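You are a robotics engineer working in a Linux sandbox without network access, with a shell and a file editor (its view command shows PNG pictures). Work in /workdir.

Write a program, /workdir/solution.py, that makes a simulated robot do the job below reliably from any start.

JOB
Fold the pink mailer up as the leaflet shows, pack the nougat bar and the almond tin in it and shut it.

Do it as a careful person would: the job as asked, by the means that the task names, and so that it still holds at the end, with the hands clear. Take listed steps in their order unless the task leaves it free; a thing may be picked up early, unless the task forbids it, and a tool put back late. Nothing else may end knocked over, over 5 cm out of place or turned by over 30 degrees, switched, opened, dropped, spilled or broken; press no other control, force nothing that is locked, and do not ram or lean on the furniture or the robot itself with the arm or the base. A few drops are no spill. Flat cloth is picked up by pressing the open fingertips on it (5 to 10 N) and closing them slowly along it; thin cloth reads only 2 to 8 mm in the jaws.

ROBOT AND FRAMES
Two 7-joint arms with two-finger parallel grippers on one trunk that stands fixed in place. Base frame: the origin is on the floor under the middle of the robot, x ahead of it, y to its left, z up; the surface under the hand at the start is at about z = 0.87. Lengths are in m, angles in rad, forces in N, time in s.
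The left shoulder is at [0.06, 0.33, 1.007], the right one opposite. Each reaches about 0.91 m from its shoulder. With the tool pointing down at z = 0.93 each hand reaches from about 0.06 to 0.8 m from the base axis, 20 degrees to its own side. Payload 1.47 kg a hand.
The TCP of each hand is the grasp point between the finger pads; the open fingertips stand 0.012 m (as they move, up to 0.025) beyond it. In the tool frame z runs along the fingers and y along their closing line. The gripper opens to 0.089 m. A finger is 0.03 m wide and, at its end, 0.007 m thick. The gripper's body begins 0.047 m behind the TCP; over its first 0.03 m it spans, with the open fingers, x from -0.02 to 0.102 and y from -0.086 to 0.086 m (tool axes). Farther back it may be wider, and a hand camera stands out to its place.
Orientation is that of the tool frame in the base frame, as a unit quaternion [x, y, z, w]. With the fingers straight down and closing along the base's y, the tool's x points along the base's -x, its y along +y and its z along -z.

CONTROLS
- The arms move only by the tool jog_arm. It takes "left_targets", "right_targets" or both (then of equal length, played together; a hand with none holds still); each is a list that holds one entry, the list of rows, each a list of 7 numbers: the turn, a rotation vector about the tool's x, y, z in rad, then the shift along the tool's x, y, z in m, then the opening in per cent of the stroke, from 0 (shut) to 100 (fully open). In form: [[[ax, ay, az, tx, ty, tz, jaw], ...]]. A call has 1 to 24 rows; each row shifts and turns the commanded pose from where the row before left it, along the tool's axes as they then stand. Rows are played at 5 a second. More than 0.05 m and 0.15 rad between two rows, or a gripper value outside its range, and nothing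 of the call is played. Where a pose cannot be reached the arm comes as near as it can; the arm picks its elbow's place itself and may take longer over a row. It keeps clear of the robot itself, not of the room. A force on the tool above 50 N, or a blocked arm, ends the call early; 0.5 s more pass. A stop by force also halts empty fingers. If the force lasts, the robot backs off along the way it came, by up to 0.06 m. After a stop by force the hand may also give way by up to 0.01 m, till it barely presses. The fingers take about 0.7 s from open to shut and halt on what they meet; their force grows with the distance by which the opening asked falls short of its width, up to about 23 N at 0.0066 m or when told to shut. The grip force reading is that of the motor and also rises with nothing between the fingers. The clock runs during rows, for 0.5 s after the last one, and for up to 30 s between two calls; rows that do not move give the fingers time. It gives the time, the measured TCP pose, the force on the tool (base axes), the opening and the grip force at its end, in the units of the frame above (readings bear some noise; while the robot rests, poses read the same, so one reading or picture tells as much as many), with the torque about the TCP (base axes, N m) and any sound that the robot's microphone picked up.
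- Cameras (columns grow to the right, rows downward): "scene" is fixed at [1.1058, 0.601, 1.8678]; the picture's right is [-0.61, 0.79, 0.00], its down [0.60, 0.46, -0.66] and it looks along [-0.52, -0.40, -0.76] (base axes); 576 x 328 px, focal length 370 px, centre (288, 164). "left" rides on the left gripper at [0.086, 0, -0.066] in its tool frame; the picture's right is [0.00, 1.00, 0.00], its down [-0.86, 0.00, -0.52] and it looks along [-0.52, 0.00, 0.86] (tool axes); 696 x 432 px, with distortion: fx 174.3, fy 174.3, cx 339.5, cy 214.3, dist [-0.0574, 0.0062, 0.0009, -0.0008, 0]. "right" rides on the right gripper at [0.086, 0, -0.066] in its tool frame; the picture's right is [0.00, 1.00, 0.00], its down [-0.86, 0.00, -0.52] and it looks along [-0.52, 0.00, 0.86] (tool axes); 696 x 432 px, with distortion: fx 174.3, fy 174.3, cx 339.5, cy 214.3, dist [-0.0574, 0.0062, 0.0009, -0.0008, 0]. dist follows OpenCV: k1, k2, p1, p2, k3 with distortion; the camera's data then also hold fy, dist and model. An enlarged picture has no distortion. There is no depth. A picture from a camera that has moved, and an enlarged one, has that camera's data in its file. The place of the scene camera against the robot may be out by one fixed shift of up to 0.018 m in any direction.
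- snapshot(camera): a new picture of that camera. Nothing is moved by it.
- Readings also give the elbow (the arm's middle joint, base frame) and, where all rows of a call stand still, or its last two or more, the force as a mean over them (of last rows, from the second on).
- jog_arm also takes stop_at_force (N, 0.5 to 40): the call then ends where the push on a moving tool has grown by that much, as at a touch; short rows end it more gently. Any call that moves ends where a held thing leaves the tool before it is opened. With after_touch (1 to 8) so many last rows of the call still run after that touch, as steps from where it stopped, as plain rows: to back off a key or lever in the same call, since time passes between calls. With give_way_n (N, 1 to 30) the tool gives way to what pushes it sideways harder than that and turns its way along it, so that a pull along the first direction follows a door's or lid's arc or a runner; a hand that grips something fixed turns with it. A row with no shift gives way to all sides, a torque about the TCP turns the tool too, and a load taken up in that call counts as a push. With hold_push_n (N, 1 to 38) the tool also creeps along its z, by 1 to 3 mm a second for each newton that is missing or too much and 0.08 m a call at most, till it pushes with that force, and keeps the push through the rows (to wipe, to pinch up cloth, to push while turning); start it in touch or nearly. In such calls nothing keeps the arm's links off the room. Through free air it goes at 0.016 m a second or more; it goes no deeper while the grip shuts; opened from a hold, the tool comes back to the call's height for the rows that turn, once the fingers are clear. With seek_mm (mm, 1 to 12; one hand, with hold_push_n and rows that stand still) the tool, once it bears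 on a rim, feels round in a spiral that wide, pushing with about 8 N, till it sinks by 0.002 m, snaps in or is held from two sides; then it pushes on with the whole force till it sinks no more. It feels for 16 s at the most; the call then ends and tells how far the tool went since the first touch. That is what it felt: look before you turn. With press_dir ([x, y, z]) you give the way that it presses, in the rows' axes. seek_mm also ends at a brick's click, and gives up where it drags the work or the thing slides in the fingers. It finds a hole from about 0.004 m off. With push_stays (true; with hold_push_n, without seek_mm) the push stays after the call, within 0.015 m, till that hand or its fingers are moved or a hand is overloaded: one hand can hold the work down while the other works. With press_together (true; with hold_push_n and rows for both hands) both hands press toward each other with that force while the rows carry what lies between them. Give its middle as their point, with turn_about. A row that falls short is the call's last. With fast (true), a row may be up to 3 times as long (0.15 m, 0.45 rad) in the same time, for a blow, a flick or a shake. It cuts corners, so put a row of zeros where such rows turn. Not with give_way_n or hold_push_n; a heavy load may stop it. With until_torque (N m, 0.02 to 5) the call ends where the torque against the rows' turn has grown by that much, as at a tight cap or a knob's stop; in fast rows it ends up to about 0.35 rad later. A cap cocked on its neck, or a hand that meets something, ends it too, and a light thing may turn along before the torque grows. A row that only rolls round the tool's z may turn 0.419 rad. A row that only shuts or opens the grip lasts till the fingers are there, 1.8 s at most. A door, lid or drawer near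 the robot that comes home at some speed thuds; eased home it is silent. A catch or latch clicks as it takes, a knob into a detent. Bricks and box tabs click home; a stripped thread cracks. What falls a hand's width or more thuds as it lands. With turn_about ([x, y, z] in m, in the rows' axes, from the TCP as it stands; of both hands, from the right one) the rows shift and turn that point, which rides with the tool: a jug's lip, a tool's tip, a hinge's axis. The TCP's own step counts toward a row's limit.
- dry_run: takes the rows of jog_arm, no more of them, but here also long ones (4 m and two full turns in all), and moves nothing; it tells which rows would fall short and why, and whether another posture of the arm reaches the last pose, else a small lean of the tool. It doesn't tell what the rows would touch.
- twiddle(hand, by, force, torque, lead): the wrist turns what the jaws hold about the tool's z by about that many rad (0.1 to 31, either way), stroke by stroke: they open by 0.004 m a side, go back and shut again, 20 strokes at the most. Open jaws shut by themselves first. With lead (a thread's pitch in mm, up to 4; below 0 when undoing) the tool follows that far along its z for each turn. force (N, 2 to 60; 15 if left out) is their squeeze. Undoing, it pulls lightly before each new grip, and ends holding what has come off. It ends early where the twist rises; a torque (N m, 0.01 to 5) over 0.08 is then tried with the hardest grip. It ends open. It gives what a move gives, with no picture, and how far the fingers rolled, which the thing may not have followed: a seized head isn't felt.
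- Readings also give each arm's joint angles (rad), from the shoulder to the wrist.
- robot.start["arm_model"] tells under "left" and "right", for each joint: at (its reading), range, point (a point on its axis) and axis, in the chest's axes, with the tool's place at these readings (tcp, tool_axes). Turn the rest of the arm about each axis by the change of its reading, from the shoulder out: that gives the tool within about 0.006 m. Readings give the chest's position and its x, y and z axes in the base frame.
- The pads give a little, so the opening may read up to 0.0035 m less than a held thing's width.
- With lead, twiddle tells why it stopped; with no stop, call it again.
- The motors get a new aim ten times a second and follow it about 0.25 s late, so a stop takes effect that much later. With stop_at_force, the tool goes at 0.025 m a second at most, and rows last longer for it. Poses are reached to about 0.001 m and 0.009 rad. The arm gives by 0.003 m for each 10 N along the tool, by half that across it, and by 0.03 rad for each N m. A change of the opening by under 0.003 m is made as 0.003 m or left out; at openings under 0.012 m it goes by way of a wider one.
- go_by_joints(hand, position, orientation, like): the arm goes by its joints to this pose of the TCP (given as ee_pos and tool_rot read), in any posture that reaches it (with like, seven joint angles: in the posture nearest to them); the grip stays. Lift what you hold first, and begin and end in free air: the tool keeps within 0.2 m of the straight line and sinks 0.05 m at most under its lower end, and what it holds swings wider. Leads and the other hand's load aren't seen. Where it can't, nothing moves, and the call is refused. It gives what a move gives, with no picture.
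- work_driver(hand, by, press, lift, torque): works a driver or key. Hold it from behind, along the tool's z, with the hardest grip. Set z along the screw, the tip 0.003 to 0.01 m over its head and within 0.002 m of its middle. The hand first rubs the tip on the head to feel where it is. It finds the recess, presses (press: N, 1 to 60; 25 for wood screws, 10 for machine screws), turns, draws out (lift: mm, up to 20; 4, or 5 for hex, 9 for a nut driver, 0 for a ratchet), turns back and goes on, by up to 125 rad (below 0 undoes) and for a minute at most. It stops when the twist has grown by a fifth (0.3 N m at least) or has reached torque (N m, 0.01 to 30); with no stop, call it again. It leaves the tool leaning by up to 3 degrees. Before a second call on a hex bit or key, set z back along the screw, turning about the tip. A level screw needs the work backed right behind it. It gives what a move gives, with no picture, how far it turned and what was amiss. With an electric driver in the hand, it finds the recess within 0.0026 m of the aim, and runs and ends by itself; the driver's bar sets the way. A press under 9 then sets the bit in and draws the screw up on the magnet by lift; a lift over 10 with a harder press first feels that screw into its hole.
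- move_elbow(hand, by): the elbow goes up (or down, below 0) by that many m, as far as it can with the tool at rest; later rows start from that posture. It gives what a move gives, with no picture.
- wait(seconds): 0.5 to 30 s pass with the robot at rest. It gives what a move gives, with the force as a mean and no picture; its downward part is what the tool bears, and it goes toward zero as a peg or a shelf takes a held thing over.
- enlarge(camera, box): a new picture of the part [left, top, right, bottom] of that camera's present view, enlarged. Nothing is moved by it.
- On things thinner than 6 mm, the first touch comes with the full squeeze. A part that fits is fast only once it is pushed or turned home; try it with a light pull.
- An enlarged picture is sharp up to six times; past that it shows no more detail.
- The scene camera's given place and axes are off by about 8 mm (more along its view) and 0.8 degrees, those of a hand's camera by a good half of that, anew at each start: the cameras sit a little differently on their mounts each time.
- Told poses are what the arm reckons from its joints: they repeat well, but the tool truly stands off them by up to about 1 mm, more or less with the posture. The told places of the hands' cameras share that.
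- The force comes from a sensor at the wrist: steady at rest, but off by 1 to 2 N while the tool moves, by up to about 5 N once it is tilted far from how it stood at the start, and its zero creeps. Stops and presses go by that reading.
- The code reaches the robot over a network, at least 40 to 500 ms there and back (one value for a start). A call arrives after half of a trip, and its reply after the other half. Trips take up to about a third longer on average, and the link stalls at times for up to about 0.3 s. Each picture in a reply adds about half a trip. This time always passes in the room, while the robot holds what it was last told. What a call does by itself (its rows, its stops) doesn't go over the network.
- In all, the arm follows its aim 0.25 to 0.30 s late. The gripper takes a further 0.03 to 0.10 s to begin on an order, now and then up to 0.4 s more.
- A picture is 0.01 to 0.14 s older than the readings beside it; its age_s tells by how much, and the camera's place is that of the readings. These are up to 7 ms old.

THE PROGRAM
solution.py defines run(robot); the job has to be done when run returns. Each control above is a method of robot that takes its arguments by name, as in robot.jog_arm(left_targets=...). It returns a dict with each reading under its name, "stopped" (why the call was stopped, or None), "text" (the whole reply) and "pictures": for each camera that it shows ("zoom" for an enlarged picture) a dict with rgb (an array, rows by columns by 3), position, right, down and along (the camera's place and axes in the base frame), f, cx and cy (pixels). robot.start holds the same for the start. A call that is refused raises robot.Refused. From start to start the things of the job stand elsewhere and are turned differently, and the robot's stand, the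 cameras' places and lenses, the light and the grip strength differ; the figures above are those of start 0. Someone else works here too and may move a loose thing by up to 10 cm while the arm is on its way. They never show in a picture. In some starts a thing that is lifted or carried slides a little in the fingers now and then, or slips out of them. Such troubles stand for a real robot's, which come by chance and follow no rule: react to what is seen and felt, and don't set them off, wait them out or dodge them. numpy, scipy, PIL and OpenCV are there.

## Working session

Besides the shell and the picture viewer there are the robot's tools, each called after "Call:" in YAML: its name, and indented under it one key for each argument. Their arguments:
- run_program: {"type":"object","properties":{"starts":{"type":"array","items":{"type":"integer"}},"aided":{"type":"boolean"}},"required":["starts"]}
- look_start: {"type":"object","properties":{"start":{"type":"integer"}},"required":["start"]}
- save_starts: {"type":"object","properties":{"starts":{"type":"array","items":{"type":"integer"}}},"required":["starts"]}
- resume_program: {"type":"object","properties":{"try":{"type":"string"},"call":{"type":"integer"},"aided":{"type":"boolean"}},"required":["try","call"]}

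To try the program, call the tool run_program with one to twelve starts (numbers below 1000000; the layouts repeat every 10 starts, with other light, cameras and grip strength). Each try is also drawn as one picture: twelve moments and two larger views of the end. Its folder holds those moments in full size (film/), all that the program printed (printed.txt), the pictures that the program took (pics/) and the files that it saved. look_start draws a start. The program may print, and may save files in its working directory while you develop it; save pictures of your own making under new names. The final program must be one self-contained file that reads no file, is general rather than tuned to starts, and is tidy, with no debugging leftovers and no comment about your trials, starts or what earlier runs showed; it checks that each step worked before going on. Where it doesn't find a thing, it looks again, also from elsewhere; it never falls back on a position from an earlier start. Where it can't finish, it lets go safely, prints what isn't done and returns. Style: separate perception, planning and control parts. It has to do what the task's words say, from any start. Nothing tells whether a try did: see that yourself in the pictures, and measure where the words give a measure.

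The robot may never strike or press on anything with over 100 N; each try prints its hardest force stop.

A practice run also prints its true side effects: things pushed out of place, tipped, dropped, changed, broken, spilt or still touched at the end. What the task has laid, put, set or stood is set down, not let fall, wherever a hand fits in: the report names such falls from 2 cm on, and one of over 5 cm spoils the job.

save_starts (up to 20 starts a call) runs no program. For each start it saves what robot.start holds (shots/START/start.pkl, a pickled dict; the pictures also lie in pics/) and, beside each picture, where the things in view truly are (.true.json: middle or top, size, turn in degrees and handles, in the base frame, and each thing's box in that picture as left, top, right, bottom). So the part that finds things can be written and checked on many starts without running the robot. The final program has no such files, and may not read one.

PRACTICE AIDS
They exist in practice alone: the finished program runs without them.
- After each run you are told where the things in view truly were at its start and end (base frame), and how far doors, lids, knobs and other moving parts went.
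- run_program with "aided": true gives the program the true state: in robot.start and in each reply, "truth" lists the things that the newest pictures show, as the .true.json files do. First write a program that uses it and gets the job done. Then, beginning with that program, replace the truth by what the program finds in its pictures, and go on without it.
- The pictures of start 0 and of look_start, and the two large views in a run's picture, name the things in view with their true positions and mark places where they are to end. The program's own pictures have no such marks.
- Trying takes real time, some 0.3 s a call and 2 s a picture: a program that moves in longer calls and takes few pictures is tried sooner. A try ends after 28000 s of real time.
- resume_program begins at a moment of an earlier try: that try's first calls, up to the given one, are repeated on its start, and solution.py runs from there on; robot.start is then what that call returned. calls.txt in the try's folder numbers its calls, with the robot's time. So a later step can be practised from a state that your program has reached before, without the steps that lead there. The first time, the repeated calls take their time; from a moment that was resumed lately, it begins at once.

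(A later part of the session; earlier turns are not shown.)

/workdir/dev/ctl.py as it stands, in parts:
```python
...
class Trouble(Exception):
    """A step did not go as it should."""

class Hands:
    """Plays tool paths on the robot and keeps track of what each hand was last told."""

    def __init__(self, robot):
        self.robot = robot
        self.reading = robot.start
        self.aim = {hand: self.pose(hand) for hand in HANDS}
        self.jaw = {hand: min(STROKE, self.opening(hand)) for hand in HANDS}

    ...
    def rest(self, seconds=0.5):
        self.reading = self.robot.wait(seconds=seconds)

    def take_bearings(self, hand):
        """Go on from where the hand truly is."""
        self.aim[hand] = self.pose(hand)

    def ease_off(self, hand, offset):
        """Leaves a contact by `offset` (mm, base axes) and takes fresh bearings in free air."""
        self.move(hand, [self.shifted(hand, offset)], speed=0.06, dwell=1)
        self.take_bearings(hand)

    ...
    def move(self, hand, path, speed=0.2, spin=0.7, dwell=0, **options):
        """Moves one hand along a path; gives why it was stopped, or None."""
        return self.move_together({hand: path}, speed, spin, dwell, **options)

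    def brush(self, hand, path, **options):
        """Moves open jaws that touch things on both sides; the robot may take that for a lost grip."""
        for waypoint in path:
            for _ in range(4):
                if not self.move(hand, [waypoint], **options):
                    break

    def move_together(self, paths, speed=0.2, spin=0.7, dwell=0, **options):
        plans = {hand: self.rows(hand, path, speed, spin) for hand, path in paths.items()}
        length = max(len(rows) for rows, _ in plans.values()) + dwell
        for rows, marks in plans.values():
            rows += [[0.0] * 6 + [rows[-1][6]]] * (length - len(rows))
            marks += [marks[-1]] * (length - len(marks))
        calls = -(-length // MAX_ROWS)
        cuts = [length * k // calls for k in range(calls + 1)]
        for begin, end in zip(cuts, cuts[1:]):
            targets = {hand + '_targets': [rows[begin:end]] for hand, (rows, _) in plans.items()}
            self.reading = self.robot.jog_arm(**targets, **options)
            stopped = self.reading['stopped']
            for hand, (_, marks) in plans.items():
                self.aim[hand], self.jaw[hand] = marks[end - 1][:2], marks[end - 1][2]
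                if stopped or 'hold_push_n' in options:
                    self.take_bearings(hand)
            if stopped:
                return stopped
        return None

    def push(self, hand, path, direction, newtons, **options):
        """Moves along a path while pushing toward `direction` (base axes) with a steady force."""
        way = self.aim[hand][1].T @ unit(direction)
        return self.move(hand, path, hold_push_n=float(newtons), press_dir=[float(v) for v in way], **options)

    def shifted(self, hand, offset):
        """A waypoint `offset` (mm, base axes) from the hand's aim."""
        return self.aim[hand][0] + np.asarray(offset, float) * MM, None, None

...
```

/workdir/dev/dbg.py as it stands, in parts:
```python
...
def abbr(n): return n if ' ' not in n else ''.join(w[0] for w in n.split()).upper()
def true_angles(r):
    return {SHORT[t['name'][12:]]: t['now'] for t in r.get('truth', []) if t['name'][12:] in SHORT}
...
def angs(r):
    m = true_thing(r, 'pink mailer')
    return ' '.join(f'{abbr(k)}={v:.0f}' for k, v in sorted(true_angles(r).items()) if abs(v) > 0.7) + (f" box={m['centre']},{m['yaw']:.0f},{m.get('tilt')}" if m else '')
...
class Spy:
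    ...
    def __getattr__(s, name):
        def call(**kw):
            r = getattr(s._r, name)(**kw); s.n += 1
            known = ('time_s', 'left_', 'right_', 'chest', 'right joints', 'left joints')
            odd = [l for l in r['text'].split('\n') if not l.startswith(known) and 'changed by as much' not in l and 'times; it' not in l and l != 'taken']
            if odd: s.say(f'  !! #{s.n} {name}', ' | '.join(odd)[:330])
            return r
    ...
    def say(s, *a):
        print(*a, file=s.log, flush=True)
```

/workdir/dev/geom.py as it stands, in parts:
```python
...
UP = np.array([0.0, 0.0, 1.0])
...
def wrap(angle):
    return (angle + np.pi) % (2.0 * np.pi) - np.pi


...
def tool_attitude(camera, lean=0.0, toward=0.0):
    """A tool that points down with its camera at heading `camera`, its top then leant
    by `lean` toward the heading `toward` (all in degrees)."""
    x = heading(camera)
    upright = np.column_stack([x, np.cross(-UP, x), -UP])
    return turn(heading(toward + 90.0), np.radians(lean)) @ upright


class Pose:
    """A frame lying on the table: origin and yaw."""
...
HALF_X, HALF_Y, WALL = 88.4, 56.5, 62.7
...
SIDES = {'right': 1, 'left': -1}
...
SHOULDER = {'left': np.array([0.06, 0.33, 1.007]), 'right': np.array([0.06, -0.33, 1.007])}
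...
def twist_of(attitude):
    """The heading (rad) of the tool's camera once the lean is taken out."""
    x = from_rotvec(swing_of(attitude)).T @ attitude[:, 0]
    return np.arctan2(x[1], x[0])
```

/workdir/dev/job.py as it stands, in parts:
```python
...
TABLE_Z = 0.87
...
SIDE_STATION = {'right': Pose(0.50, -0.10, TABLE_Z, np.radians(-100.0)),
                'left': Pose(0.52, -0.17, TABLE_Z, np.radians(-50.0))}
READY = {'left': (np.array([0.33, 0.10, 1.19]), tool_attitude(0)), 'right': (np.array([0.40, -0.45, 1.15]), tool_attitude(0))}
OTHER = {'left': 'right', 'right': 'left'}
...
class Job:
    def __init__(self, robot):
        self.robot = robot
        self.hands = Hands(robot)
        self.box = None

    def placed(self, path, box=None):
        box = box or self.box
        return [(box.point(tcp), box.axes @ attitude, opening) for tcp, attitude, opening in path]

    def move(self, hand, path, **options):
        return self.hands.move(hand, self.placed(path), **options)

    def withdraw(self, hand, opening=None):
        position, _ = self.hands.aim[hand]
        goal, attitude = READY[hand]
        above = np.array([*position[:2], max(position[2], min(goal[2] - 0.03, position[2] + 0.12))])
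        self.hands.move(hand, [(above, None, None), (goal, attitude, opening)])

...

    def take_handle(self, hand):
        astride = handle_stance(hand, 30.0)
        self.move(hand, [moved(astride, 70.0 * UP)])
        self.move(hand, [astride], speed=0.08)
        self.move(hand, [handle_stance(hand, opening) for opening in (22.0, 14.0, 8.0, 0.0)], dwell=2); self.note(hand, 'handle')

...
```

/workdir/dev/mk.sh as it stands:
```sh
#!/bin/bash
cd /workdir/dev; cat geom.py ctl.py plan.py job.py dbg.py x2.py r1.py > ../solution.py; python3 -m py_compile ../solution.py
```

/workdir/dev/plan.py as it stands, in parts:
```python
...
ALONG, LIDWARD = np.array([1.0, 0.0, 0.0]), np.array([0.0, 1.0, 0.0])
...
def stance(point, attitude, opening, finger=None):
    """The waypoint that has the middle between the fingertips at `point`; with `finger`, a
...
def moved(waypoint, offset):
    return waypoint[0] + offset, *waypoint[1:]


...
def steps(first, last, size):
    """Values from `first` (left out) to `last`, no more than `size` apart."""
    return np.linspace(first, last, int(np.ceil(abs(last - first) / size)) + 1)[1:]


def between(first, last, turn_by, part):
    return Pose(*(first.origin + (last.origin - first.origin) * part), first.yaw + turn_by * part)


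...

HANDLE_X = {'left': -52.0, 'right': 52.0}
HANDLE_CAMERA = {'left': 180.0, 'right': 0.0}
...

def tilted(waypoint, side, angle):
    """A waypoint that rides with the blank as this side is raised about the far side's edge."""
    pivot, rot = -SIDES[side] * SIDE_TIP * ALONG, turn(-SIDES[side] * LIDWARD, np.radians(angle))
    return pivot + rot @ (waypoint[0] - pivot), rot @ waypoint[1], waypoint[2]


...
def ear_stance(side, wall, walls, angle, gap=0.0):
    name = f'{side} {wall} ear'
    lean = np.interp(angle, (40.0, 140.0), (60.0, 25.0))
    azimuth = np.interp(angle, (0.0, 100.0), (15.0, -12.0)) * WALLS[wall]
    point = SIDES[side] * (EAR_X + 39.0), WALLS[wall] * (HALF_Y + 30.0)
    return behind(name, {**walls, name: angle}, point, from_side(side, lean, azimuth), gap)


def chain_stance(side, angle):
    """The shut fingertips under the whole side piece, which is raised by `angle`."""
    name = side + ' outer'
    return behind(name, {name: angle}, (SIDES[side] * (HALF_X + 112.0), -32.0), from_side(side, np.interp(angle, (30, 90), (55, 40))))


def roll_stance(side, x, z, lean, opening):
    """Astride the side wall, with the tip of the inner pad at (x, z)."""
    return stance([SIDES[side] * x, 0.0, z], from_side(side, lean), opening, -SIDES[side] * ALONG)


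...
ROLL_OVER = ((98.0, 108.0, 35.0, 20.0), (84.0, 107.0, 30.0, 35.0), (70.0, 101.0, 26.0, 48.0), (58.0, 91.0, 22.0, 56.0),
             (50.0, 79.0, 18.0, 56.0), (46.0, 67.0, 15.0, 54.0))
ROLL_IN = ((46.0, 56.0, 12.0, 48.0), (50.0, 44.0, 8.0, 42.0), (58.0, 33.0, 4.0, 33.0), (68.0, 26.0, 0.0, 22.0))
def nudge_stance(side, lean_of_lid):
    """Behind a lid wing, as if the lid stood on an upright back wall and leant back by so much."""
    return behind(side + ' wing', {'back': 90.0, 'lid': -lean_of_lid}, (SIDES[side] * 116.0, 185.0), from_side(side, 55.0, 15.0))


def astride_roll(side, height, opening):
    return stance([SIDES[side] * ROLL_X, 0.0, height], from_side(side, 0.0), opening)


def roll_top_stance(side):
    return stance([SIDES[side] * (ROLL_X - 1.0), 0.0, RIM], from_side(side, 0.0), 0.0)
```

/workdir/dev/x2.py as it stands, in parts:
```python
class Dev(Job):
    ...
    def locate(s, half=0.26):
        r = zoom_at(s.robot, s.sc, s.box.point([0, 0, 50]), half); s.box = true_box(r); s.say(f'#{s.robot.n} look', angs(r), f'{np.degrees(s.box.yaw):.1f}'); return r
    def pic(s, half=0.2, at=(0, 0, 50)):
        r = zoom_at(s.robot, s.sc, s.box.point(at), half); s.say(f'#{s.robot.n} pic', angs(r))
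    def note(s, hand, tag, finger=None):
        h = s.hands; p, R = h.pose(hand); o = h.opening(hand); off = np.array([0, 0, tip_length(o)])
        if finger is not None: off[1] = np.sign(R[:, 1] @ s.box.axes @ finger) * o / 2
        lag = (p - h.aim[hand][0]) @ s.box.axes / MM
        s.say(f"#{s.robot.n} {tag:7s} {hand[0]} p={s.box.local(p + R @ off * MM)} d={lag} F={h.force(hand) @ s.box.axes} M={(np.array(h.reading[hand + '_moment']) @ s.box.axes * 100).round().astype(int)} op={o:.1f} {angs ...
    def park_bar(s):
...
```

```bash
cd /workdir/dev
python3 - <<'E'
s=open('ctl.py').read()
s=s.replace('''class Hands:''','''class Slipped(Trouble):
    """What was between the fingers has left them."""


class Hands:''')
s=s.replace('''        """Moves one hand along a path; gives why it was stopped, or None."""''','''        """Moves one hand along a path; tells whether a touch that was asked for ended it."""''')
s=s.replace('''            for _ in range(4):
                if not self.move(hand, [waypoint], **options):
                    break
''','''            for _ in range(4):
                try:
                    self.move(hand, [waypoint], **options)
                    break
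                except Slipped:
                    pass
''')
s=s.replace('''            stopped = self.reading['stopped']
''','''            stopped, short = self.reading['stopped'], 'out of reach' in self.reading['text']
            self.clicks += sum(line.count('click') for line in self.reading['text'].splitlines() if line.startswith('heard'))
''')
s=s.replace('''                if stopped or 'hold_push_n' in options:
                    self.take_bearings(hand)
            if stopped:
                return stopped
        return None
''','''                if stopped or short or 'hold_push_n' in options:
                    self.take_bearings(hand)
            if short:
                raise Trouble('a pose was out of reach')
            if stopped and 'left the tool' in stopped:
                raise Slipped(stopped)
            if stopped and 'changed by as much' not in stopped:
                raise Trouble(stopped)
            if stopped:
                return True
        return False
''')
s=s.replace('''        self.reading = robot.start
''','''        self.reading = robot.start
        self.clicks = 0
''')
open('ctl.py','w').write(s)
s=open('plan.py').read()
a=s.index("HANDLE_X = {"); b=s.index("def tilted")
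s=s[:a]+'''HANDLE_X = 52.0


def handle_stance(side, opening):
    """Astride the upright front wall, at the end that leaves this side of the box free."""
    return stance([-SIDES[side] * HANDLE_X, -HALF_Y, 32.0], tool_attitude(90.0 + 90.0 * SIDES[side]), opening)


'''+s[b:]
open('plan.py','w').write(s)
s=open('job.py').read()
s=s.replace("Pose(0.52, -0.17, TABLE_Z, np.radians(-50.0))","Pose(0.50, -0.10, TABLE_Z, np.radians(80.0))")
a=s.index('    def take_handle')
s=s[:a]+'''    def take_handle(self, side):
        astride = handle_stance(side, 30.0)
        self.move('left', [moved(astride, 90.0 * UP)])
        self.move('left', [astride], speed=0.08)
        self.move('left', [handle_stance(side, opening) for opening in (22.0, 14.0, 8.0, 0.0)], dwell=2); self.note('left', 'handle')
        self.handle = side

    def drop_handle(self):
        astride = handle_stance(self.handle, 24.0)
        self.move('left', [astride], dwell=2)
        self.move('left', [moved(astride, 100.0 * UP)], speed=0.12); self.note('left', 'left it')
        self.handle = None

    def carry(self, goal):
        held = handle_stance(self.handle, 0.0)
        bearing = np.arctan2(*(goal.origin - SHOULDER['left'])[1::-1])
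        camera = twist_of(self.box.axes @ held[1])
        turn_by = wrap(camera + goal.yaw - self.box.yaw - bearing) - wrap(camera - bearing)
        path = [self.placed([moved(held, 3.0 * UP)], between(self.box, goal, turn_by, part))[0] for part in np.linspace(0.0, 1.0, 13)]
        self.box = goal
        self.hands.move('left', path + self.placed([held]), speed=0.12, spin=0.7, dwell=1); self.note('left', 'carried')

    def present(self, side):
        """Brings this side of the box round to the right hand, and holds the box by its other end."""
        if self.handle is None:
            self.take_handle(OTHER[side] if abs(wrap(self.box.yaw - SIDE_STATION[side].yaw)) > 2.0 else side)
        self.carry(SIDE_STATION[side])
        if self.handle != side:
            self.drop_handle()
            self.withdraw('left')
            self.locate()
            self.take_handle(side)

    def fold_ears(self, side):
        walls = {'front': 90.0, 'back': 84.0}
        for wall in ('back', 'front'):
            start = ear_stance(side, wall, walls, 0.0, 48.0)
            outside = moved(start, 40.0 * SIDES[side] * ALONG)
            self.move('right', [moved(outside, 70.0 * UP), outside, start], speed=0.15)
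            self.move('right', [ear_stance(side, wall, walls, angle) for angle in steps(-10.0, 162.0, 10.0)], speed=0.06, dwell=2); self.note('right', 'ear')
            self.hands.rest(6.0)
            self.move('right', [ear_stance(side, wall, walls, angle) for angle in steps(162.0, 75.0, 10.0)], speed=0.08); self.note('right', 'off')
            self.hands.move('right', [self.hands.shifted('right', self.box.axes @ [60.0 * SIDES[side], 0.0, 60.0])])

    def right_back_wall(self, side):
        start = nudge_stance(side, 75.0)
        outside = moved(start, 60.0 * SIDES[side] * ALONG)
        self.move('right', [moved(outside, -90.0 * LIDWARD + 20.0 * UP), outside, start], speed=0.12)
        self.move('right', [nudge_stance(side, lean) for lean in steps(75.0, 14.0, 10.0)], speed=0.08, dwell=6); self.note('right', 'nudged')
        self.move('right', [nudge_stance(side, lean) for lean in steps(14.0, 50.0, 10.0)], speed=0.06)
        self.hands.move('right', [self.hands.shifted('right', self.box.axes @ [70.0 * SIDES[side], 0.0, 0.0])]); self.note('right', 'off')

    def roll_side(self, side):
        held = handle_stance(side, 0.0)
        self.move('left', [tilted(held, side, 7.5)], speed=0.06)
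        under = chain_stance(side, 14.5)
        outside = moved(under, 45.0 * SIDES[side] * ALONG)
        self.move('right', [moved(outside, 90.0 * UP), outside], dwell=1)
        self.move('right', [under], speed=0.06); self.note('right', 'under'); self.pic(0.25)
        self.move('left', [moved(held, -3.0 * UP)], speed=0.05, dwell=2); self.note('left', 'down')
        self.move('right', [chain_stance(side, angle) for angle in steps(14.5, 90.0, 8.0)], speed=0.08); self.note('right', 'raised')
        self.move('right', [roll_stance(side, *entry) for entry in ROLL_OVER], speed=0.04, dwell=4); self.note('right', 'over')
        self.hands.brush('right', self.placed([roll_stance(side, *entry) for entry in ROLL_IN]), speed=0.03, dwell=2); self.note('right', 'in')
        self.hands.brush('right', self.placed([astride_roll(side, 22.0, 15.0)]), speed=0.03, dwell=1)
        self.move('right', [astride_roll(side, 22.0, 0.0)], dwell=4); self.note('right', 'squeeze')
        self.hands.push('right', [(None, None, None)], -UP, 30.0, dwell=8); self.note('right', 'dragged')
        self.hands.move('right', [(None, None, 30.0)], dwell=4); self.note('right', 'opened')
        self.hands.ease_off('right', 20.0 * UP)
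        top = roll_top_stance(side)
        self.move('right', [astride_roll(side, 85.0, 30.0), moved(top, 20.0 * UP)], speed=0.1, dwell=3)
        self.move('right', [moved(top, 4.0 * UP)], speed=0.05); self.note('right', 'above')
        self.hands.push('right', [(None, None, None)], -UP, 28.0, dwell=14); self.note('right', 'pressed')
        self.hands.ease_off('right', 40.0 * UP)
        self.move('left', [held], dwell=1); self.note('right', 'locked')
'''
s=s.replace("        self.box = None\n","        self.box = None\n        self.handle = None\n")
open('job.py','w').write(s)
s=open('dbg.py').read()
s=s.replace("and l != 'taken']","and l != 'taken' and not l.startswith('stops so far') and 'left the tool' not in l]")
open('dbg.py','w').write(s)
s=open('x2.py').read()
s=s.replace(''' M={(np.array(h.reading[hand + '_moment']) @ s.box.axes * 100).round().astype(int)}''','')
s=s.replace('''{angs(h.reading)}")''','''{s.changes(h.reading)}")
    def changes(s, r):
        now = dict(x.split('=') for x in angs(r).replace(', ', ',').split()); old = s.__dict__.setdefault('seen', {})
        for k in true_angles(r): now.setdefault(abbr(k), '0')
        out = ' '.join(f'{k}={v}' for k, v in now.items() if old.get(k, '0') != v); old.update(now); return out''')
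s=s.replace("s.say(f'#{s.robot.n} pic', angs(r))","s.say(f'#{s.robot.n} pic', s.changes(r))")
open('x2.py','w').write(s)
E
cat > r1.py <<'E'
START_NO = 5
def run(robot):
    e = Dev(robot); h = e.hands; h.jaw.update(left=0, right=0); e.box = SIDE_STATION['right']; e.handle = 'right'
    h.aim['left'] = e.placed([handle_stance('right', 0.0)])[0][:2]
    try:
        e.withdraw('right'); e.present('left')
        e.fold_ears('left'); e.right_back_wall('left'); e.roll_side('left'); e.pic()
        e.withdraw('right'); e.present('right'); e.roll_side('right'); e.withdraw('right'); e.pic()
    except Trouble as t: e.say('TROUBLE', t); e.pic(0.4)
E
./mk.sh
```

```text
(no output)
```

Call:
resume_program:
  try: "021_start5"
  call: 96
  aided: true

```text
start 5: the program ran to its end; ended at 259 s after 7 calls; force stops 0; side effects: none; picture: runs/026_start5/film.png
truly, at the start (base frame, m): pink mailer middle [0.554, 0.05, 0.871], turned 154.0 degrees; nougat bar middle [0.573, -0.273, 0.879], turned -9.0 degrees; pink mailer inside top [0.552, 0.047, 0.873], turned 154.0 degrees; almond tin middle [0.632, 0.357, 0.88], turned 90.0 degrees; mailer leaflet middle [0.422, 0.569, 1.003], turned 81.0 degrees; pink mailer right lid wing middle [0.387, -0.063, 0.871], turned to 0.0 degrees (shut 90.0, open 0.0); pink mailer lid middle [0.478, -0.107, 0.871], turned to 0.0 degrees (shut 90.0, open 0.0); pink mailer tuck flap middle [0.442, -0.181, 0.871], turned to 0.0 degrees (shut 90.0, open 0.0); pink mailer right back ear middle [0.417, 0.02, 0.871], turned to 0.0 degrees (shut 90.0, open 0.0); pink mailer back wall middle [0.515, -0.029, 0.871], turned to -0.0 degrees (shut 90.0, open 0.0); pink mailer left lid wing middle [0.568, -0.151,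 0.871], turned to 0.0 degrees (shut 90.0, open 0.0); pink mailer right outer wall middle [0.446, 0.103, 0.871], turned to 0.0 degrees (shut 90.0, open 0.0); pink mailer right wall top middle [0.415, 0.118, 0.871], turned to -0.0 degrees (shut 90.0, open 0.0); pink mailer right inner wall middle [0.384, 0.133, 0.871], turned to -0.0 degrees (shut 90.0, open 0.0); pink mailer left back ear middle [0.615, -0.076, 0.871], turned to 0.0 degrees (shut 90.0, open 0.0); pink mailer right front ear middle [0.493, 0.176, 0.871], turned to 0.0 degrees (shut 90.0, open 0.0)
truly, at the end (base frame, m): pink mailer middle [0.5, -0.099, 0.871], turned 80.0 degrees; nougat bar middle [0.64, -0.539, 0.879], turned -20.0 degrees; pink mailer inside top [0.496, -0.098, 0.873], turned 80.0 degrees; almond tin middle [0.632, 0.357, 0.88], turned 90.0 degrees; pink mailer front wall middle [0.557, -0.109, 0.903], turned to 86.8 degrees (shut 90.0, open 0.0); pink mailer left front ear middle [0.544, -0.218, 0.901], turned to -11.9 degrees (shut 90.0, open 0.0); pink mailer left outer wall middle [0.479, -0.217, 0.872], turned to 0.2 degrees (shut 90.0, open 0.0); pink mailer back wall middle [0.439, -0.088, 0.903], turned to 79.7 degrees (shut 90.0, open 0.0); pink mailer right front ear middle [0.547, -0.023, 0.903], turned to 95.2 degrees (shut 90.0, open 0.0); pink mailer left wall top middle [0.473, -0.252, 0.872], turned to -0.0 degrees (shut 90.0, open 0.0); pink mailer left back ear middle [0.409, -0.192, 0.899], turned to -28.0 degrees (shut 90.0, open 0.0); pink mailer left lid wing middle [0.379, -0.18, 0.974], turned to 0.2 degrees (shut 90.0, open 0.0); pink mailer lid middle [0.396, -0.081, 0.973], turned to -33.2 degrees (shut 90.0, open 0.0); pink mailer left inner wall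 middle [0.468, -0.285, 0.872], turned to 0.0 degrees (shut 90.0, open 0.0); pink mailer right back ear middle [0.478, -0.009, 0.906], turned to 89.2 degrees (shut 90.0, open 0.0); pink mailer right outer wall middle [0.52, 0.019, 0.872], turned to 0.2 degrees (shut 90.0, open 0.0)
truly, parts that move: pink mailer right lid wing turns from 90 (shut) to 0 (open) degrees: 0 at the start, 0 to 0.3 on the way, 0.3 at the end; pink mailer lid turns from 90 (shut) to 0 (open) degrees: 0 at the start, -33.2 to 0 on the way, -33.2 at the end; pink mailer tuck flap turns from 90 (shut) to 0 (open) degrees: 0 at the start, 0 to 0 on the way, 0 at the end; pink mailer right back ear turns from 90 (shut) to 0 (open) degrees: 0 at the start, 0 to 89.3 on the way, 89.2 at the end; pink mailer back wall turns from 90 (shut) to 0 (open) degrees: -0 at the start, -0 to 79.7 on the way, 79.7 at the end; pink mailer left lid wing turns from 90 (shut) to 0 (open) degrees: 0 at the start, 0 to 0.2 on the way, 0.2 at the end; pink mailer right outer wall turns from 90 (shut) to 0 (open) degrees: 0 at the start, 0 to 0.2 on the way, 0.2 at the end; pink mailer right wall top turns from 90 (shut) to 0 (open) degrees: -0 at the start, -0 to 0.2 on the way, 0.2 at the end
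```

```bash
cd /workdir; d=$(ls -d runs/*|tail -1); cat $d/log.txt | cut -c1-200 | head -60; ls $d/pics/*zoom.png
```

```text
#4 carried l p=[-52.3 -56.3  31.6] d=[-0.3  0.1 -0.2] F=[-0.3  0.2  0.2] op=2.8 back=80 front=90 LBE=-28 LFE=-12 lid=-33 RBE=89 RFE=95 box=[0.5,-0.099,0.872],80,0
  !! #6 jog_arm left hand out of reach, approached as far as the arm can: row 3 (row 3: the arm is stretched; short by 0.018 m and 0.0 rad)
TROUBLE a pose was out of reach
#7 pic front=87 box=[0.5,-0.099,0.871],80,0
runs/026_start5/pics/138_zoom.png
```

```bash
cd /workdir; ls; cd dev; ls; wc -l *.py; cat mk.sh
```

```text
__pycache__
dev
pics
runs
shots
solution.py
start0
base.py
chk.py
chk2.py
ctl.py
dbg.py
e1.py
e2.py
e3.py
ex.py
geom.py
job.py
kin.py
mk.sh
plan.py
r1.py
rect.py
t1.py
x1.py
x2.py
   46 base.py
   53 chk.py
   10 chk2.py
  150 ctl.py
   47 dbg.py
   16 e1.py
   23 e2.py
   40 e3.py
   23 ex.py
  206 geom.py
  194 job.py
   70 kin.py
  203 plan.py
    9 r1.py
   17 rect.py
    8 t1.py
   50 x1.py
   29 x2.py
 1194 total
#!/bin/bash
cd /workdir/dev; cat geom.py ctl.py plan.py job.py dbg.py x2.py r1.py > ../solution.py; python3 -m py_compile ../solution.py
```

```bash
cd /workdir/dev; cat geom.py ctl.py
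```

```text
import numpy as np
import cv2
from scipy.spatial.transform import Rotation

MM = 0.001
UP = np.array([0.0, 0.0, 1.0])


def unit(v):
    v = np.asarray(v, float)
    return v / np.linalg.norm(v)


def turn(axis, angle):
    """Rotation matrix for `angle` rad about the unit vector `axis`."""
    x, y, z = axis
    k = np.array([[0.0, -z, y], [z, 0.0, -x], [-y, x, 0.0]])
    return np.eye(3) + np.sin(angle) * k + (1.0 - np.cos(angle)) * k @ k


def rotvec(matrix):
    return Rotation.from_matrix(matrix).as_rotvec()


def from_rotvec(w):
    angle = np.linalg.norm(w)
    return np.eye(3) if angle < 1e-12 else turn(np.asarray(w) / angle, angle)


def wrap(angle):
    return (angle + np.pi) % (2.0 * np.pi) - np.pi


def heading(degrees):
    a = np.radians(degrees)
    return np.array([np.cos(a), np.sin(a), 0.0])


def tool_attitude(camera, lean=0.0, toward=0.0):
    """A tool that points down with its camera at heading `camera`, its top then leant
    by `lean` toward the heading `toward` (all in degrees)."""
    x = heading(camera)
    upright = np.column_stack([x, np.cross(-UP, x), -UP])
    return turn(heading(toward + 90.0), np.radians(lean)) @ upright


class Pose:
    """A frame lying on the table: origin and yaw."""

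    def __init__(self, x, y, z, yaw):
        self.origin = np.array([x, y, z], float)
        self.yaw = float(wrap(yaw))
        self.axes = turn(UP, self.yaw)

    def point(self, millimetres):
        return self.origin + np.asarray(millimetres, float) @ self.axes.T * MM

    def local(self, point):
        return (np.asarray(point) - self.origin) @ self.axes / MM


# ----------------------------------------------------------------------------------------
# The mailer. Millimetres in the blank's own frame: the origin is under the middle of the
# floor panel, y points toward the lid and x along the long walls.
# ----------------------------------------------------------------------------------------

CARD = 2.7
HALF_X, HALF_Y, WALL = 88.4, 56.5, 62.7
EAR_X, EAR_TIP = 85.0, 137.5
TOP_X, INNER_X, SIDE_TIP = 151.2, 158.3, 219.0
LID_Y, TUCK_Y, TUCK_TIP = 119.2, 228.9, 287.0
WING_X, WING_TIP = 77.2, 131.0
SIDES = {'right': 1, 'left': -1}


class Panel:
    """A flat piece that hangs on `parent` by a crease through `pivot`; `out` points from
    the crease into the piece while the blank is flat."""

    def __init__(self, parent, pivot, out, outline):
        self.parent = parent
        self.pivot = np.array([*pivot, CARD / 2.0])
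        self.out = np.array([*out, 0.0])
        self.axis = np.cross(self.out, UP)
        self.outline = np.array(outline, float)


def cut_blank():
    def both(half):
        return half + [(-x, y) for x, y in reversed(half)]

    notch = [(11.0 * np.cos(a), -LID_Y + 11.0 * np.sin(a)) for a in np.linspace(0, np.pi / 2, 4)[:3]]
    corner = [(52.5 + 20.0 * np.cos(a), 267.0 + 20.0 * np.sin(a)) for a in np.linspace(0, np.pi / 2, 5)]
    panels = {
        'floor': Panel(None, (0, 0), (0, 1), both([(HALF_X, -HALF_Y), (HALF_X, HALF_Y)])),
        'front': Panel('floor', (0, -HALF_Y), (0, -1), both([(EAR_X, -HALF_Y), (EAR_X, -LID_Y)] + notch)),
        'back': Panel('floor', (0, HALF_Y), (0, 1), both([(EAR_X, HALF_Y), (EAR_X, LID_Y)])),
        'lid': Panel('back', (0, LID_Y), (0, 1), both([(WING_X, LID_Y), (WING_X, TUCK_Y)])),
        'tuck': Panel('lid', (0, TUCK_Y), (0, 1), both([(72.5, TUCK_Y)] + corner)),
    }
    ear = [(EAR_X, 60.0), (134.0, 60.0), (EAR_TIP, 63.5), (EAR_TIP, 101.0), (112.0, 115.5), (EAR_X, 117.5)]
    wing = [(WING_X, 121.5), (90.0, 124.5), (105.0, 133.0), (119.0, 149.0), (WING_TIP, 168.0),
            (WING_TIP, 203.0), (WING_X, 222.0)]
    for side, s in SIDES.items():
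        def strip(x0, y0, x1, y1):
            return [(s * x0, -y0), (s * x1, -y1), (s * x1, y1), (s * x0, y0)]

        panels[side + ' outer'] = Panel('floor', (s * HALF_X, 0), (s, 0), strip(HALF_X, 57.5, TOP_X, 57.5))
        panels[side + ' top'] = Panel(side + ' outer', (s * TOP_X, 0), (s, 0), strip(TOP_X, 53.7, INNER_X, 53.5))
        panels[side + ' inner'] = Panel(side + ' top', (s * INNER_X, 0), (s, 0), strip(INNER_X, 53.5, SIDE_TIP, 51.0))
        panels[side + ' wing'] = Panel('lid', (s * WING_X, 0), (s, 0), [(s * x, y) for x, y in wing])
        for wall, e in (('front', -1), ('back', 1)):
            panels[f'{side} {wall} ear'] = Panel(wall, (s * EAR_X, 0), (s, 0), [(s * x, e * y) for x, y in ear])
    return panels


PANELS = cut_blank()


def fold(angles):
    """For each panel the (rotation, shift) that takes it from the flat blank to its place
    at these crease angles (degrees; creases not named are flat)."""
    placed = {'floor': (np.eye(3), np.zeros(3))}
    for name, panel in PANELS.items():
        if panel.parent:
            rot, shift = placed[panel.parent]
            own = turn(panel.axis, np.radians(angles.get(name, 0.0)))
            placed[name] = (rot @ own, rot @ (panel.pivot - own @ panel.pivot) + shift)
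    return placed


# ----------------------------------------------------------------------------------------
# The robot's shape
# ----------------------------------------------------------------------------------------

STROKE = 88.9
SHOULDER = {'left': np.array([0.06, 0.33, 1.007]), 'right': np.array([0.06, -0.33, 1.007])}


def tip_length(opening):
    """How far the fingertips stand beyond the TCP at this opening (both in mm)."""
    return np.sqrt(55.0 ** 2 - (opening / 2.0 - 9.0) ** 2) - 29.8


class ArmModel:
    """Kinematics of one arm, from the robot's own description of its joints."""

    def __init__(self, start, hand):
        model = start['arm_model'][hand]
        chest, axes = np.array(start['chest position']), np.array(start['chest axes']).T
        self.zero = np.array(model['at'])
        self.limits = np.array(model['range'])
        self.points = np.array(model['point']) @ axes.T + chest
        self.axes = np.array([unit(a) for a in np.array(model['axis']) @ axes.T])
        self.tcp = axes @ np.array(model['tcp']) + chest
        self.attitude = Rotation.from_matrix(axes @ np.array(model['tool_axes']).T).as_matrix()

    def forward(self, joints):
        """TCP, tool attitude, and a point and the direction of each joint's axis."""
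        rot, shift, points, axes = np.eye(3), np.zeros(3), [], []
        for point, axis, angle in zip(self.points, self.axes, joints - self.zero):
            points.append(rot @ point + shift)
            axes.append(rot @ axis)
            own = turn(axis, angle)
            rot, shift = rot @ own, rot @ (point - own @ point) + shift
        return rot @ self.tcp + shift, rot @ self.attitude, np.array(points), np.array(axes)

    def inverse(self, position, attitude, joints, easy=None):
        """Joints near `joints` for this pose, drawn toward `easy`; None if out of reach."""
        joints = np.array(joints, float)
        for step in range(60):
            tcp, rot, points, axes = self.forward(joints)
            error = np.r_[position - tcp, 0.3 * rotvec(attitude @ rot.T)]
            settling = easy is None or step >= 20
            if settling and np.linalg.norm(error) < 3e-4:
                return joints
            jacobian = np.vstack([np.cross(axes, tcp - points).T, 0.3 * axes.T])
            solver = jacobian.T @ np.linalg.inv(jacobian @ jacobian.T + 1e-4 * np.eye(6))
            change = solver @ error
            if not settling:
                change += (np.eye(7) - solver @ jacobian) @ (0.3 * (easy - joints))
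            change *= min(1.0, 0.4 / max(np.abs(change).max(), 1e-9))
            joints = np.clip(joints + change, self.limits[:, 0] + 0.05, self.limits[:, 1] - 0.05)
        return None

    def posture(self, position, attitude):
        """The plain elbow-up posture for a pose, or None."""
        offset = position - self.points[0]
        bearing = np.arctan2(offset[1], offset[0])
        sense = np.sign(self.axes[0][2])
        roll = sense * wrap(bearing - twist_of(attitude))
        easy = np.array([sense * bearing, 0.2, 0.0, 1.5, 0.0, 1.4, np.clip(roll, -2.8, 2.8)])
        return self.inverse(position, attitude, easy, easy)


def swing_of(attitude):
    """The rotation vector that leans a tool pointing down into this attitude."""
    axis = np.cross(-UP, attitude[:, 2])
    size = np.linalg.norm(axis)
    return axis if size < 1e-9 else axis / size * np.arctan2(size, -attitude[2, 2])


def twist_of(attitude):
    """The heading (rad) of the tool's camera once the lean is taken out."""
    x = from_rotvec(swing_of(attitude)).T @ attitude[:, 0]
    return np.arctan2(x[1], x[0])


# ----------------------------------------------------------------------------------------
# Control: moving the hands
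# ----------------------------------------------------------------------------------------

HANDS = ('left', 'right')
ROW_S = 0.2
MAX_ROWS = 24


class Trouble(Exception):
    """A step did not go as it should."""


class Slipped(Trouble):
    """What was between the fingers has left them."""


class Hands:
    """Plays tool paths on the robot and keeps track of what each hand was last told."""

    def __init__(self, robot):
        self.robot = robot
        self.reading = robot.start
        self.clicks = 0
        self.aim = {hand: self.pose(hand) for hand in HANDS}
        self.jaw = {hand: min(STROKE, self.opening(hand)) for hand in HANDS}

    def pose(self, hand):
        return (np.array(self.reading[hand + '_ee_pos'], float),
                Rotation.from_quat(self.reading[hand + '_tool_rot']).as_matrix())

    def opening(self, hand):
        return self.reading[hand + '_opening'] / MM

    def joints(self, hand):
        return np.array(self.reading[hand + '_joint angles'], float)

    def force(self, hand):
        return np.array(self.reading.get(hand + '_mean force', self.reading[hand + '_ft_force']), float)

    def rest(self, seconds=0.5):
        self.reading = self.robot.wait(seconds=seconds)

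    def take_bearings(self, hand):
        """Go on from where the hand truly is."""
        self.aim[hand] = self.pose(hand)

    def ease_off(self, hand, offset):
        """Leaves a contact by `offset` (mm, base axes) and takes fresh bearings in free air."""
        self.move(hand, [self.shifted(hand, offset)], speed=0.06, dwell=1)
        self.take_bearings(hand)

    def rows(self, hand, path, speed, spin):
        """Rows that lead through `path`, a list of (position, attitude, opening) in which None
        stands for "as before", and the pose and opening that each row ends at."""
        position, attitude = self.aim[hand]
        jaw = self.jaw[hand]
        rows, marks = [], []
        for goal, goal_attitude, goal_jaw in path:
            goal = position if goal is None else np.asarray(goal, float)
            goal_attitude = attitude if goal_attitude is None else goal_attitude
            goal_jaw = jaw if goal_jaw is None else goal_jaw
            origin, first_jaw = position, jaw
            swing, twist = swing_of(attitude), twist_of(attitude)
            more_swing = swing_of(goal_attitude) - swing
            more_twist = self.roll_between(hand, (position, attitude), (goal, goal_attitude))
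            count = int(np.ceil(max(1.0, np.linalg.norm(goal - origin) / (speed * ROW_S),
                                    (np.linalg.norm(more_swing) + abs(more_twist)) / (spin * ROW_S))))
            for part in np.arange(1, count + 1) / count:
                there = origin + (goal - origin) * part
                turned = from_rotvec(swing + more_swing * part) @ tool_attitude(np.degrees(twist + more_twist * part))
                jaw = first_jaw + (goal_jaw - first_jaw) * part
                row = [*rotvec(attitude.T @ turned), *(attitude.T @ (there - position)),
                       np.clip(100.0 * jaw / STROKE, 0.0, 100.0)]
                rows.append([float(value) for value in row])
                position, attitude = there, turned
                marks.append((position, attitude, jaw))
        return rows, marks

    @staticmethod
    def roll_between(hand, first, second):
        """The roll from one pose to another that does not wind the last joint past its stop."""
        short = wrap(twist_of(second[1]) - twist_of(first[1]))
        if abs(short) < 0.6:
            return short

        def unwound(position, attitude):
            offset = position - 0.25 * attitude[:, 2] - SHOULDER[hand]
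            bearing = np.arctan2(offset[1], offset[0])
            return bearing + wrap(twist_of(attitude) - bearing)

        return unwound(*second) - unwound(*first)

    def move(self, hand, path, speed=0.2, spin=0.7, dwell=0, **options):
        """Moves one hand along a path; tells whether a touch that was asked for ended it."""
        return self.move_together({hand: path}, speed, spin, dwell, **options)

    def brush(self, hand, path, **options):
        """Moves open jaws that touch things on both sides; the robot may take that for a lost grip."""
        for waypoint in path:
            for _ in range(4):
                try:
                    self.move(hand, [waypoint], **options)
                    break
                except Slipped:
                    pass

    def move_together(self, paths, speed=0.2, spin=0.7, dwell=0, **options):
        plans = {hand: self.rows(hand, path, speed, spin) for hand, path in paths.items()}
        length = max(len(rows) for rows, _ in plans.values()) + dwell
        for rows, marks in plans.values():
            rows += [[0.0] * 6 + [rows[-1][6]]] * (length - len(rows))
            marks += [marks[-1]] * (length - len(marks))
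        calls = -(-length // MAX_ROWS)
        cuts = [length * k // calls for k in range(calls + 1)]
        for begin, end in zip(cuts, cuts[1:]):
            targets = {hand + '_targets': [rows[begin:end]] for hand, (rows, _) in plans.items()}
            self.reading = self.robot.jog_arm(**targets, **options)
            stopped, short = self.reading['stopped'], 'out of reach' in self.reading['text']
            self.clicks += sum(line.count('click') for line in self.reading['text'].splitlines() if line.startswith('heard'))
            for hand, (_, marks) in plans.items():
                self.aim[hand], self.jaw[hand] = marks[end - 1][:2], marks[end - 1][2]
                if stopped or short or 'hold_push_n' in options:
                    self.take_bearings(hand)
            if short:
                raise Trouble('a pose was out of reach')
            if stopped and 'left the tool' in stopped:
                raise Slipped(stopped)
            if stopped and 'changed by as much' not in stopped:
                raise Trouble(stopped)
            if stopped:
                return True
        return False

    def push(self, hand, path, direction, newtons, **options):
        """Moves along a path while pushing toward `direction` (base axes) with a steady force."""
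        way = self.aim[hand][1].T @ unit(direction)
        return self.move(hand, path, hold_push_n=float(newtons), press_dir=[float(v) for v in way], **options)

    def shifted(self, hand, offset):
        """A waypoint `offset` (mm, base axes) from the hand's aim."""
        return self.aim[hand][0] + np.asarray(offset, float) * MM, None, None

    def swing_to(self, hand, position, attitude, joints):
        self.reading = self.robot.go_by_joints(
            hand=hand, position=[float(v) for v in position], like=[float(v) for v in joints],
            orientation=[float(v) for v in Rotation.from_matrix(attitude).as_quat()])
        self.take_bearings(hand)
```

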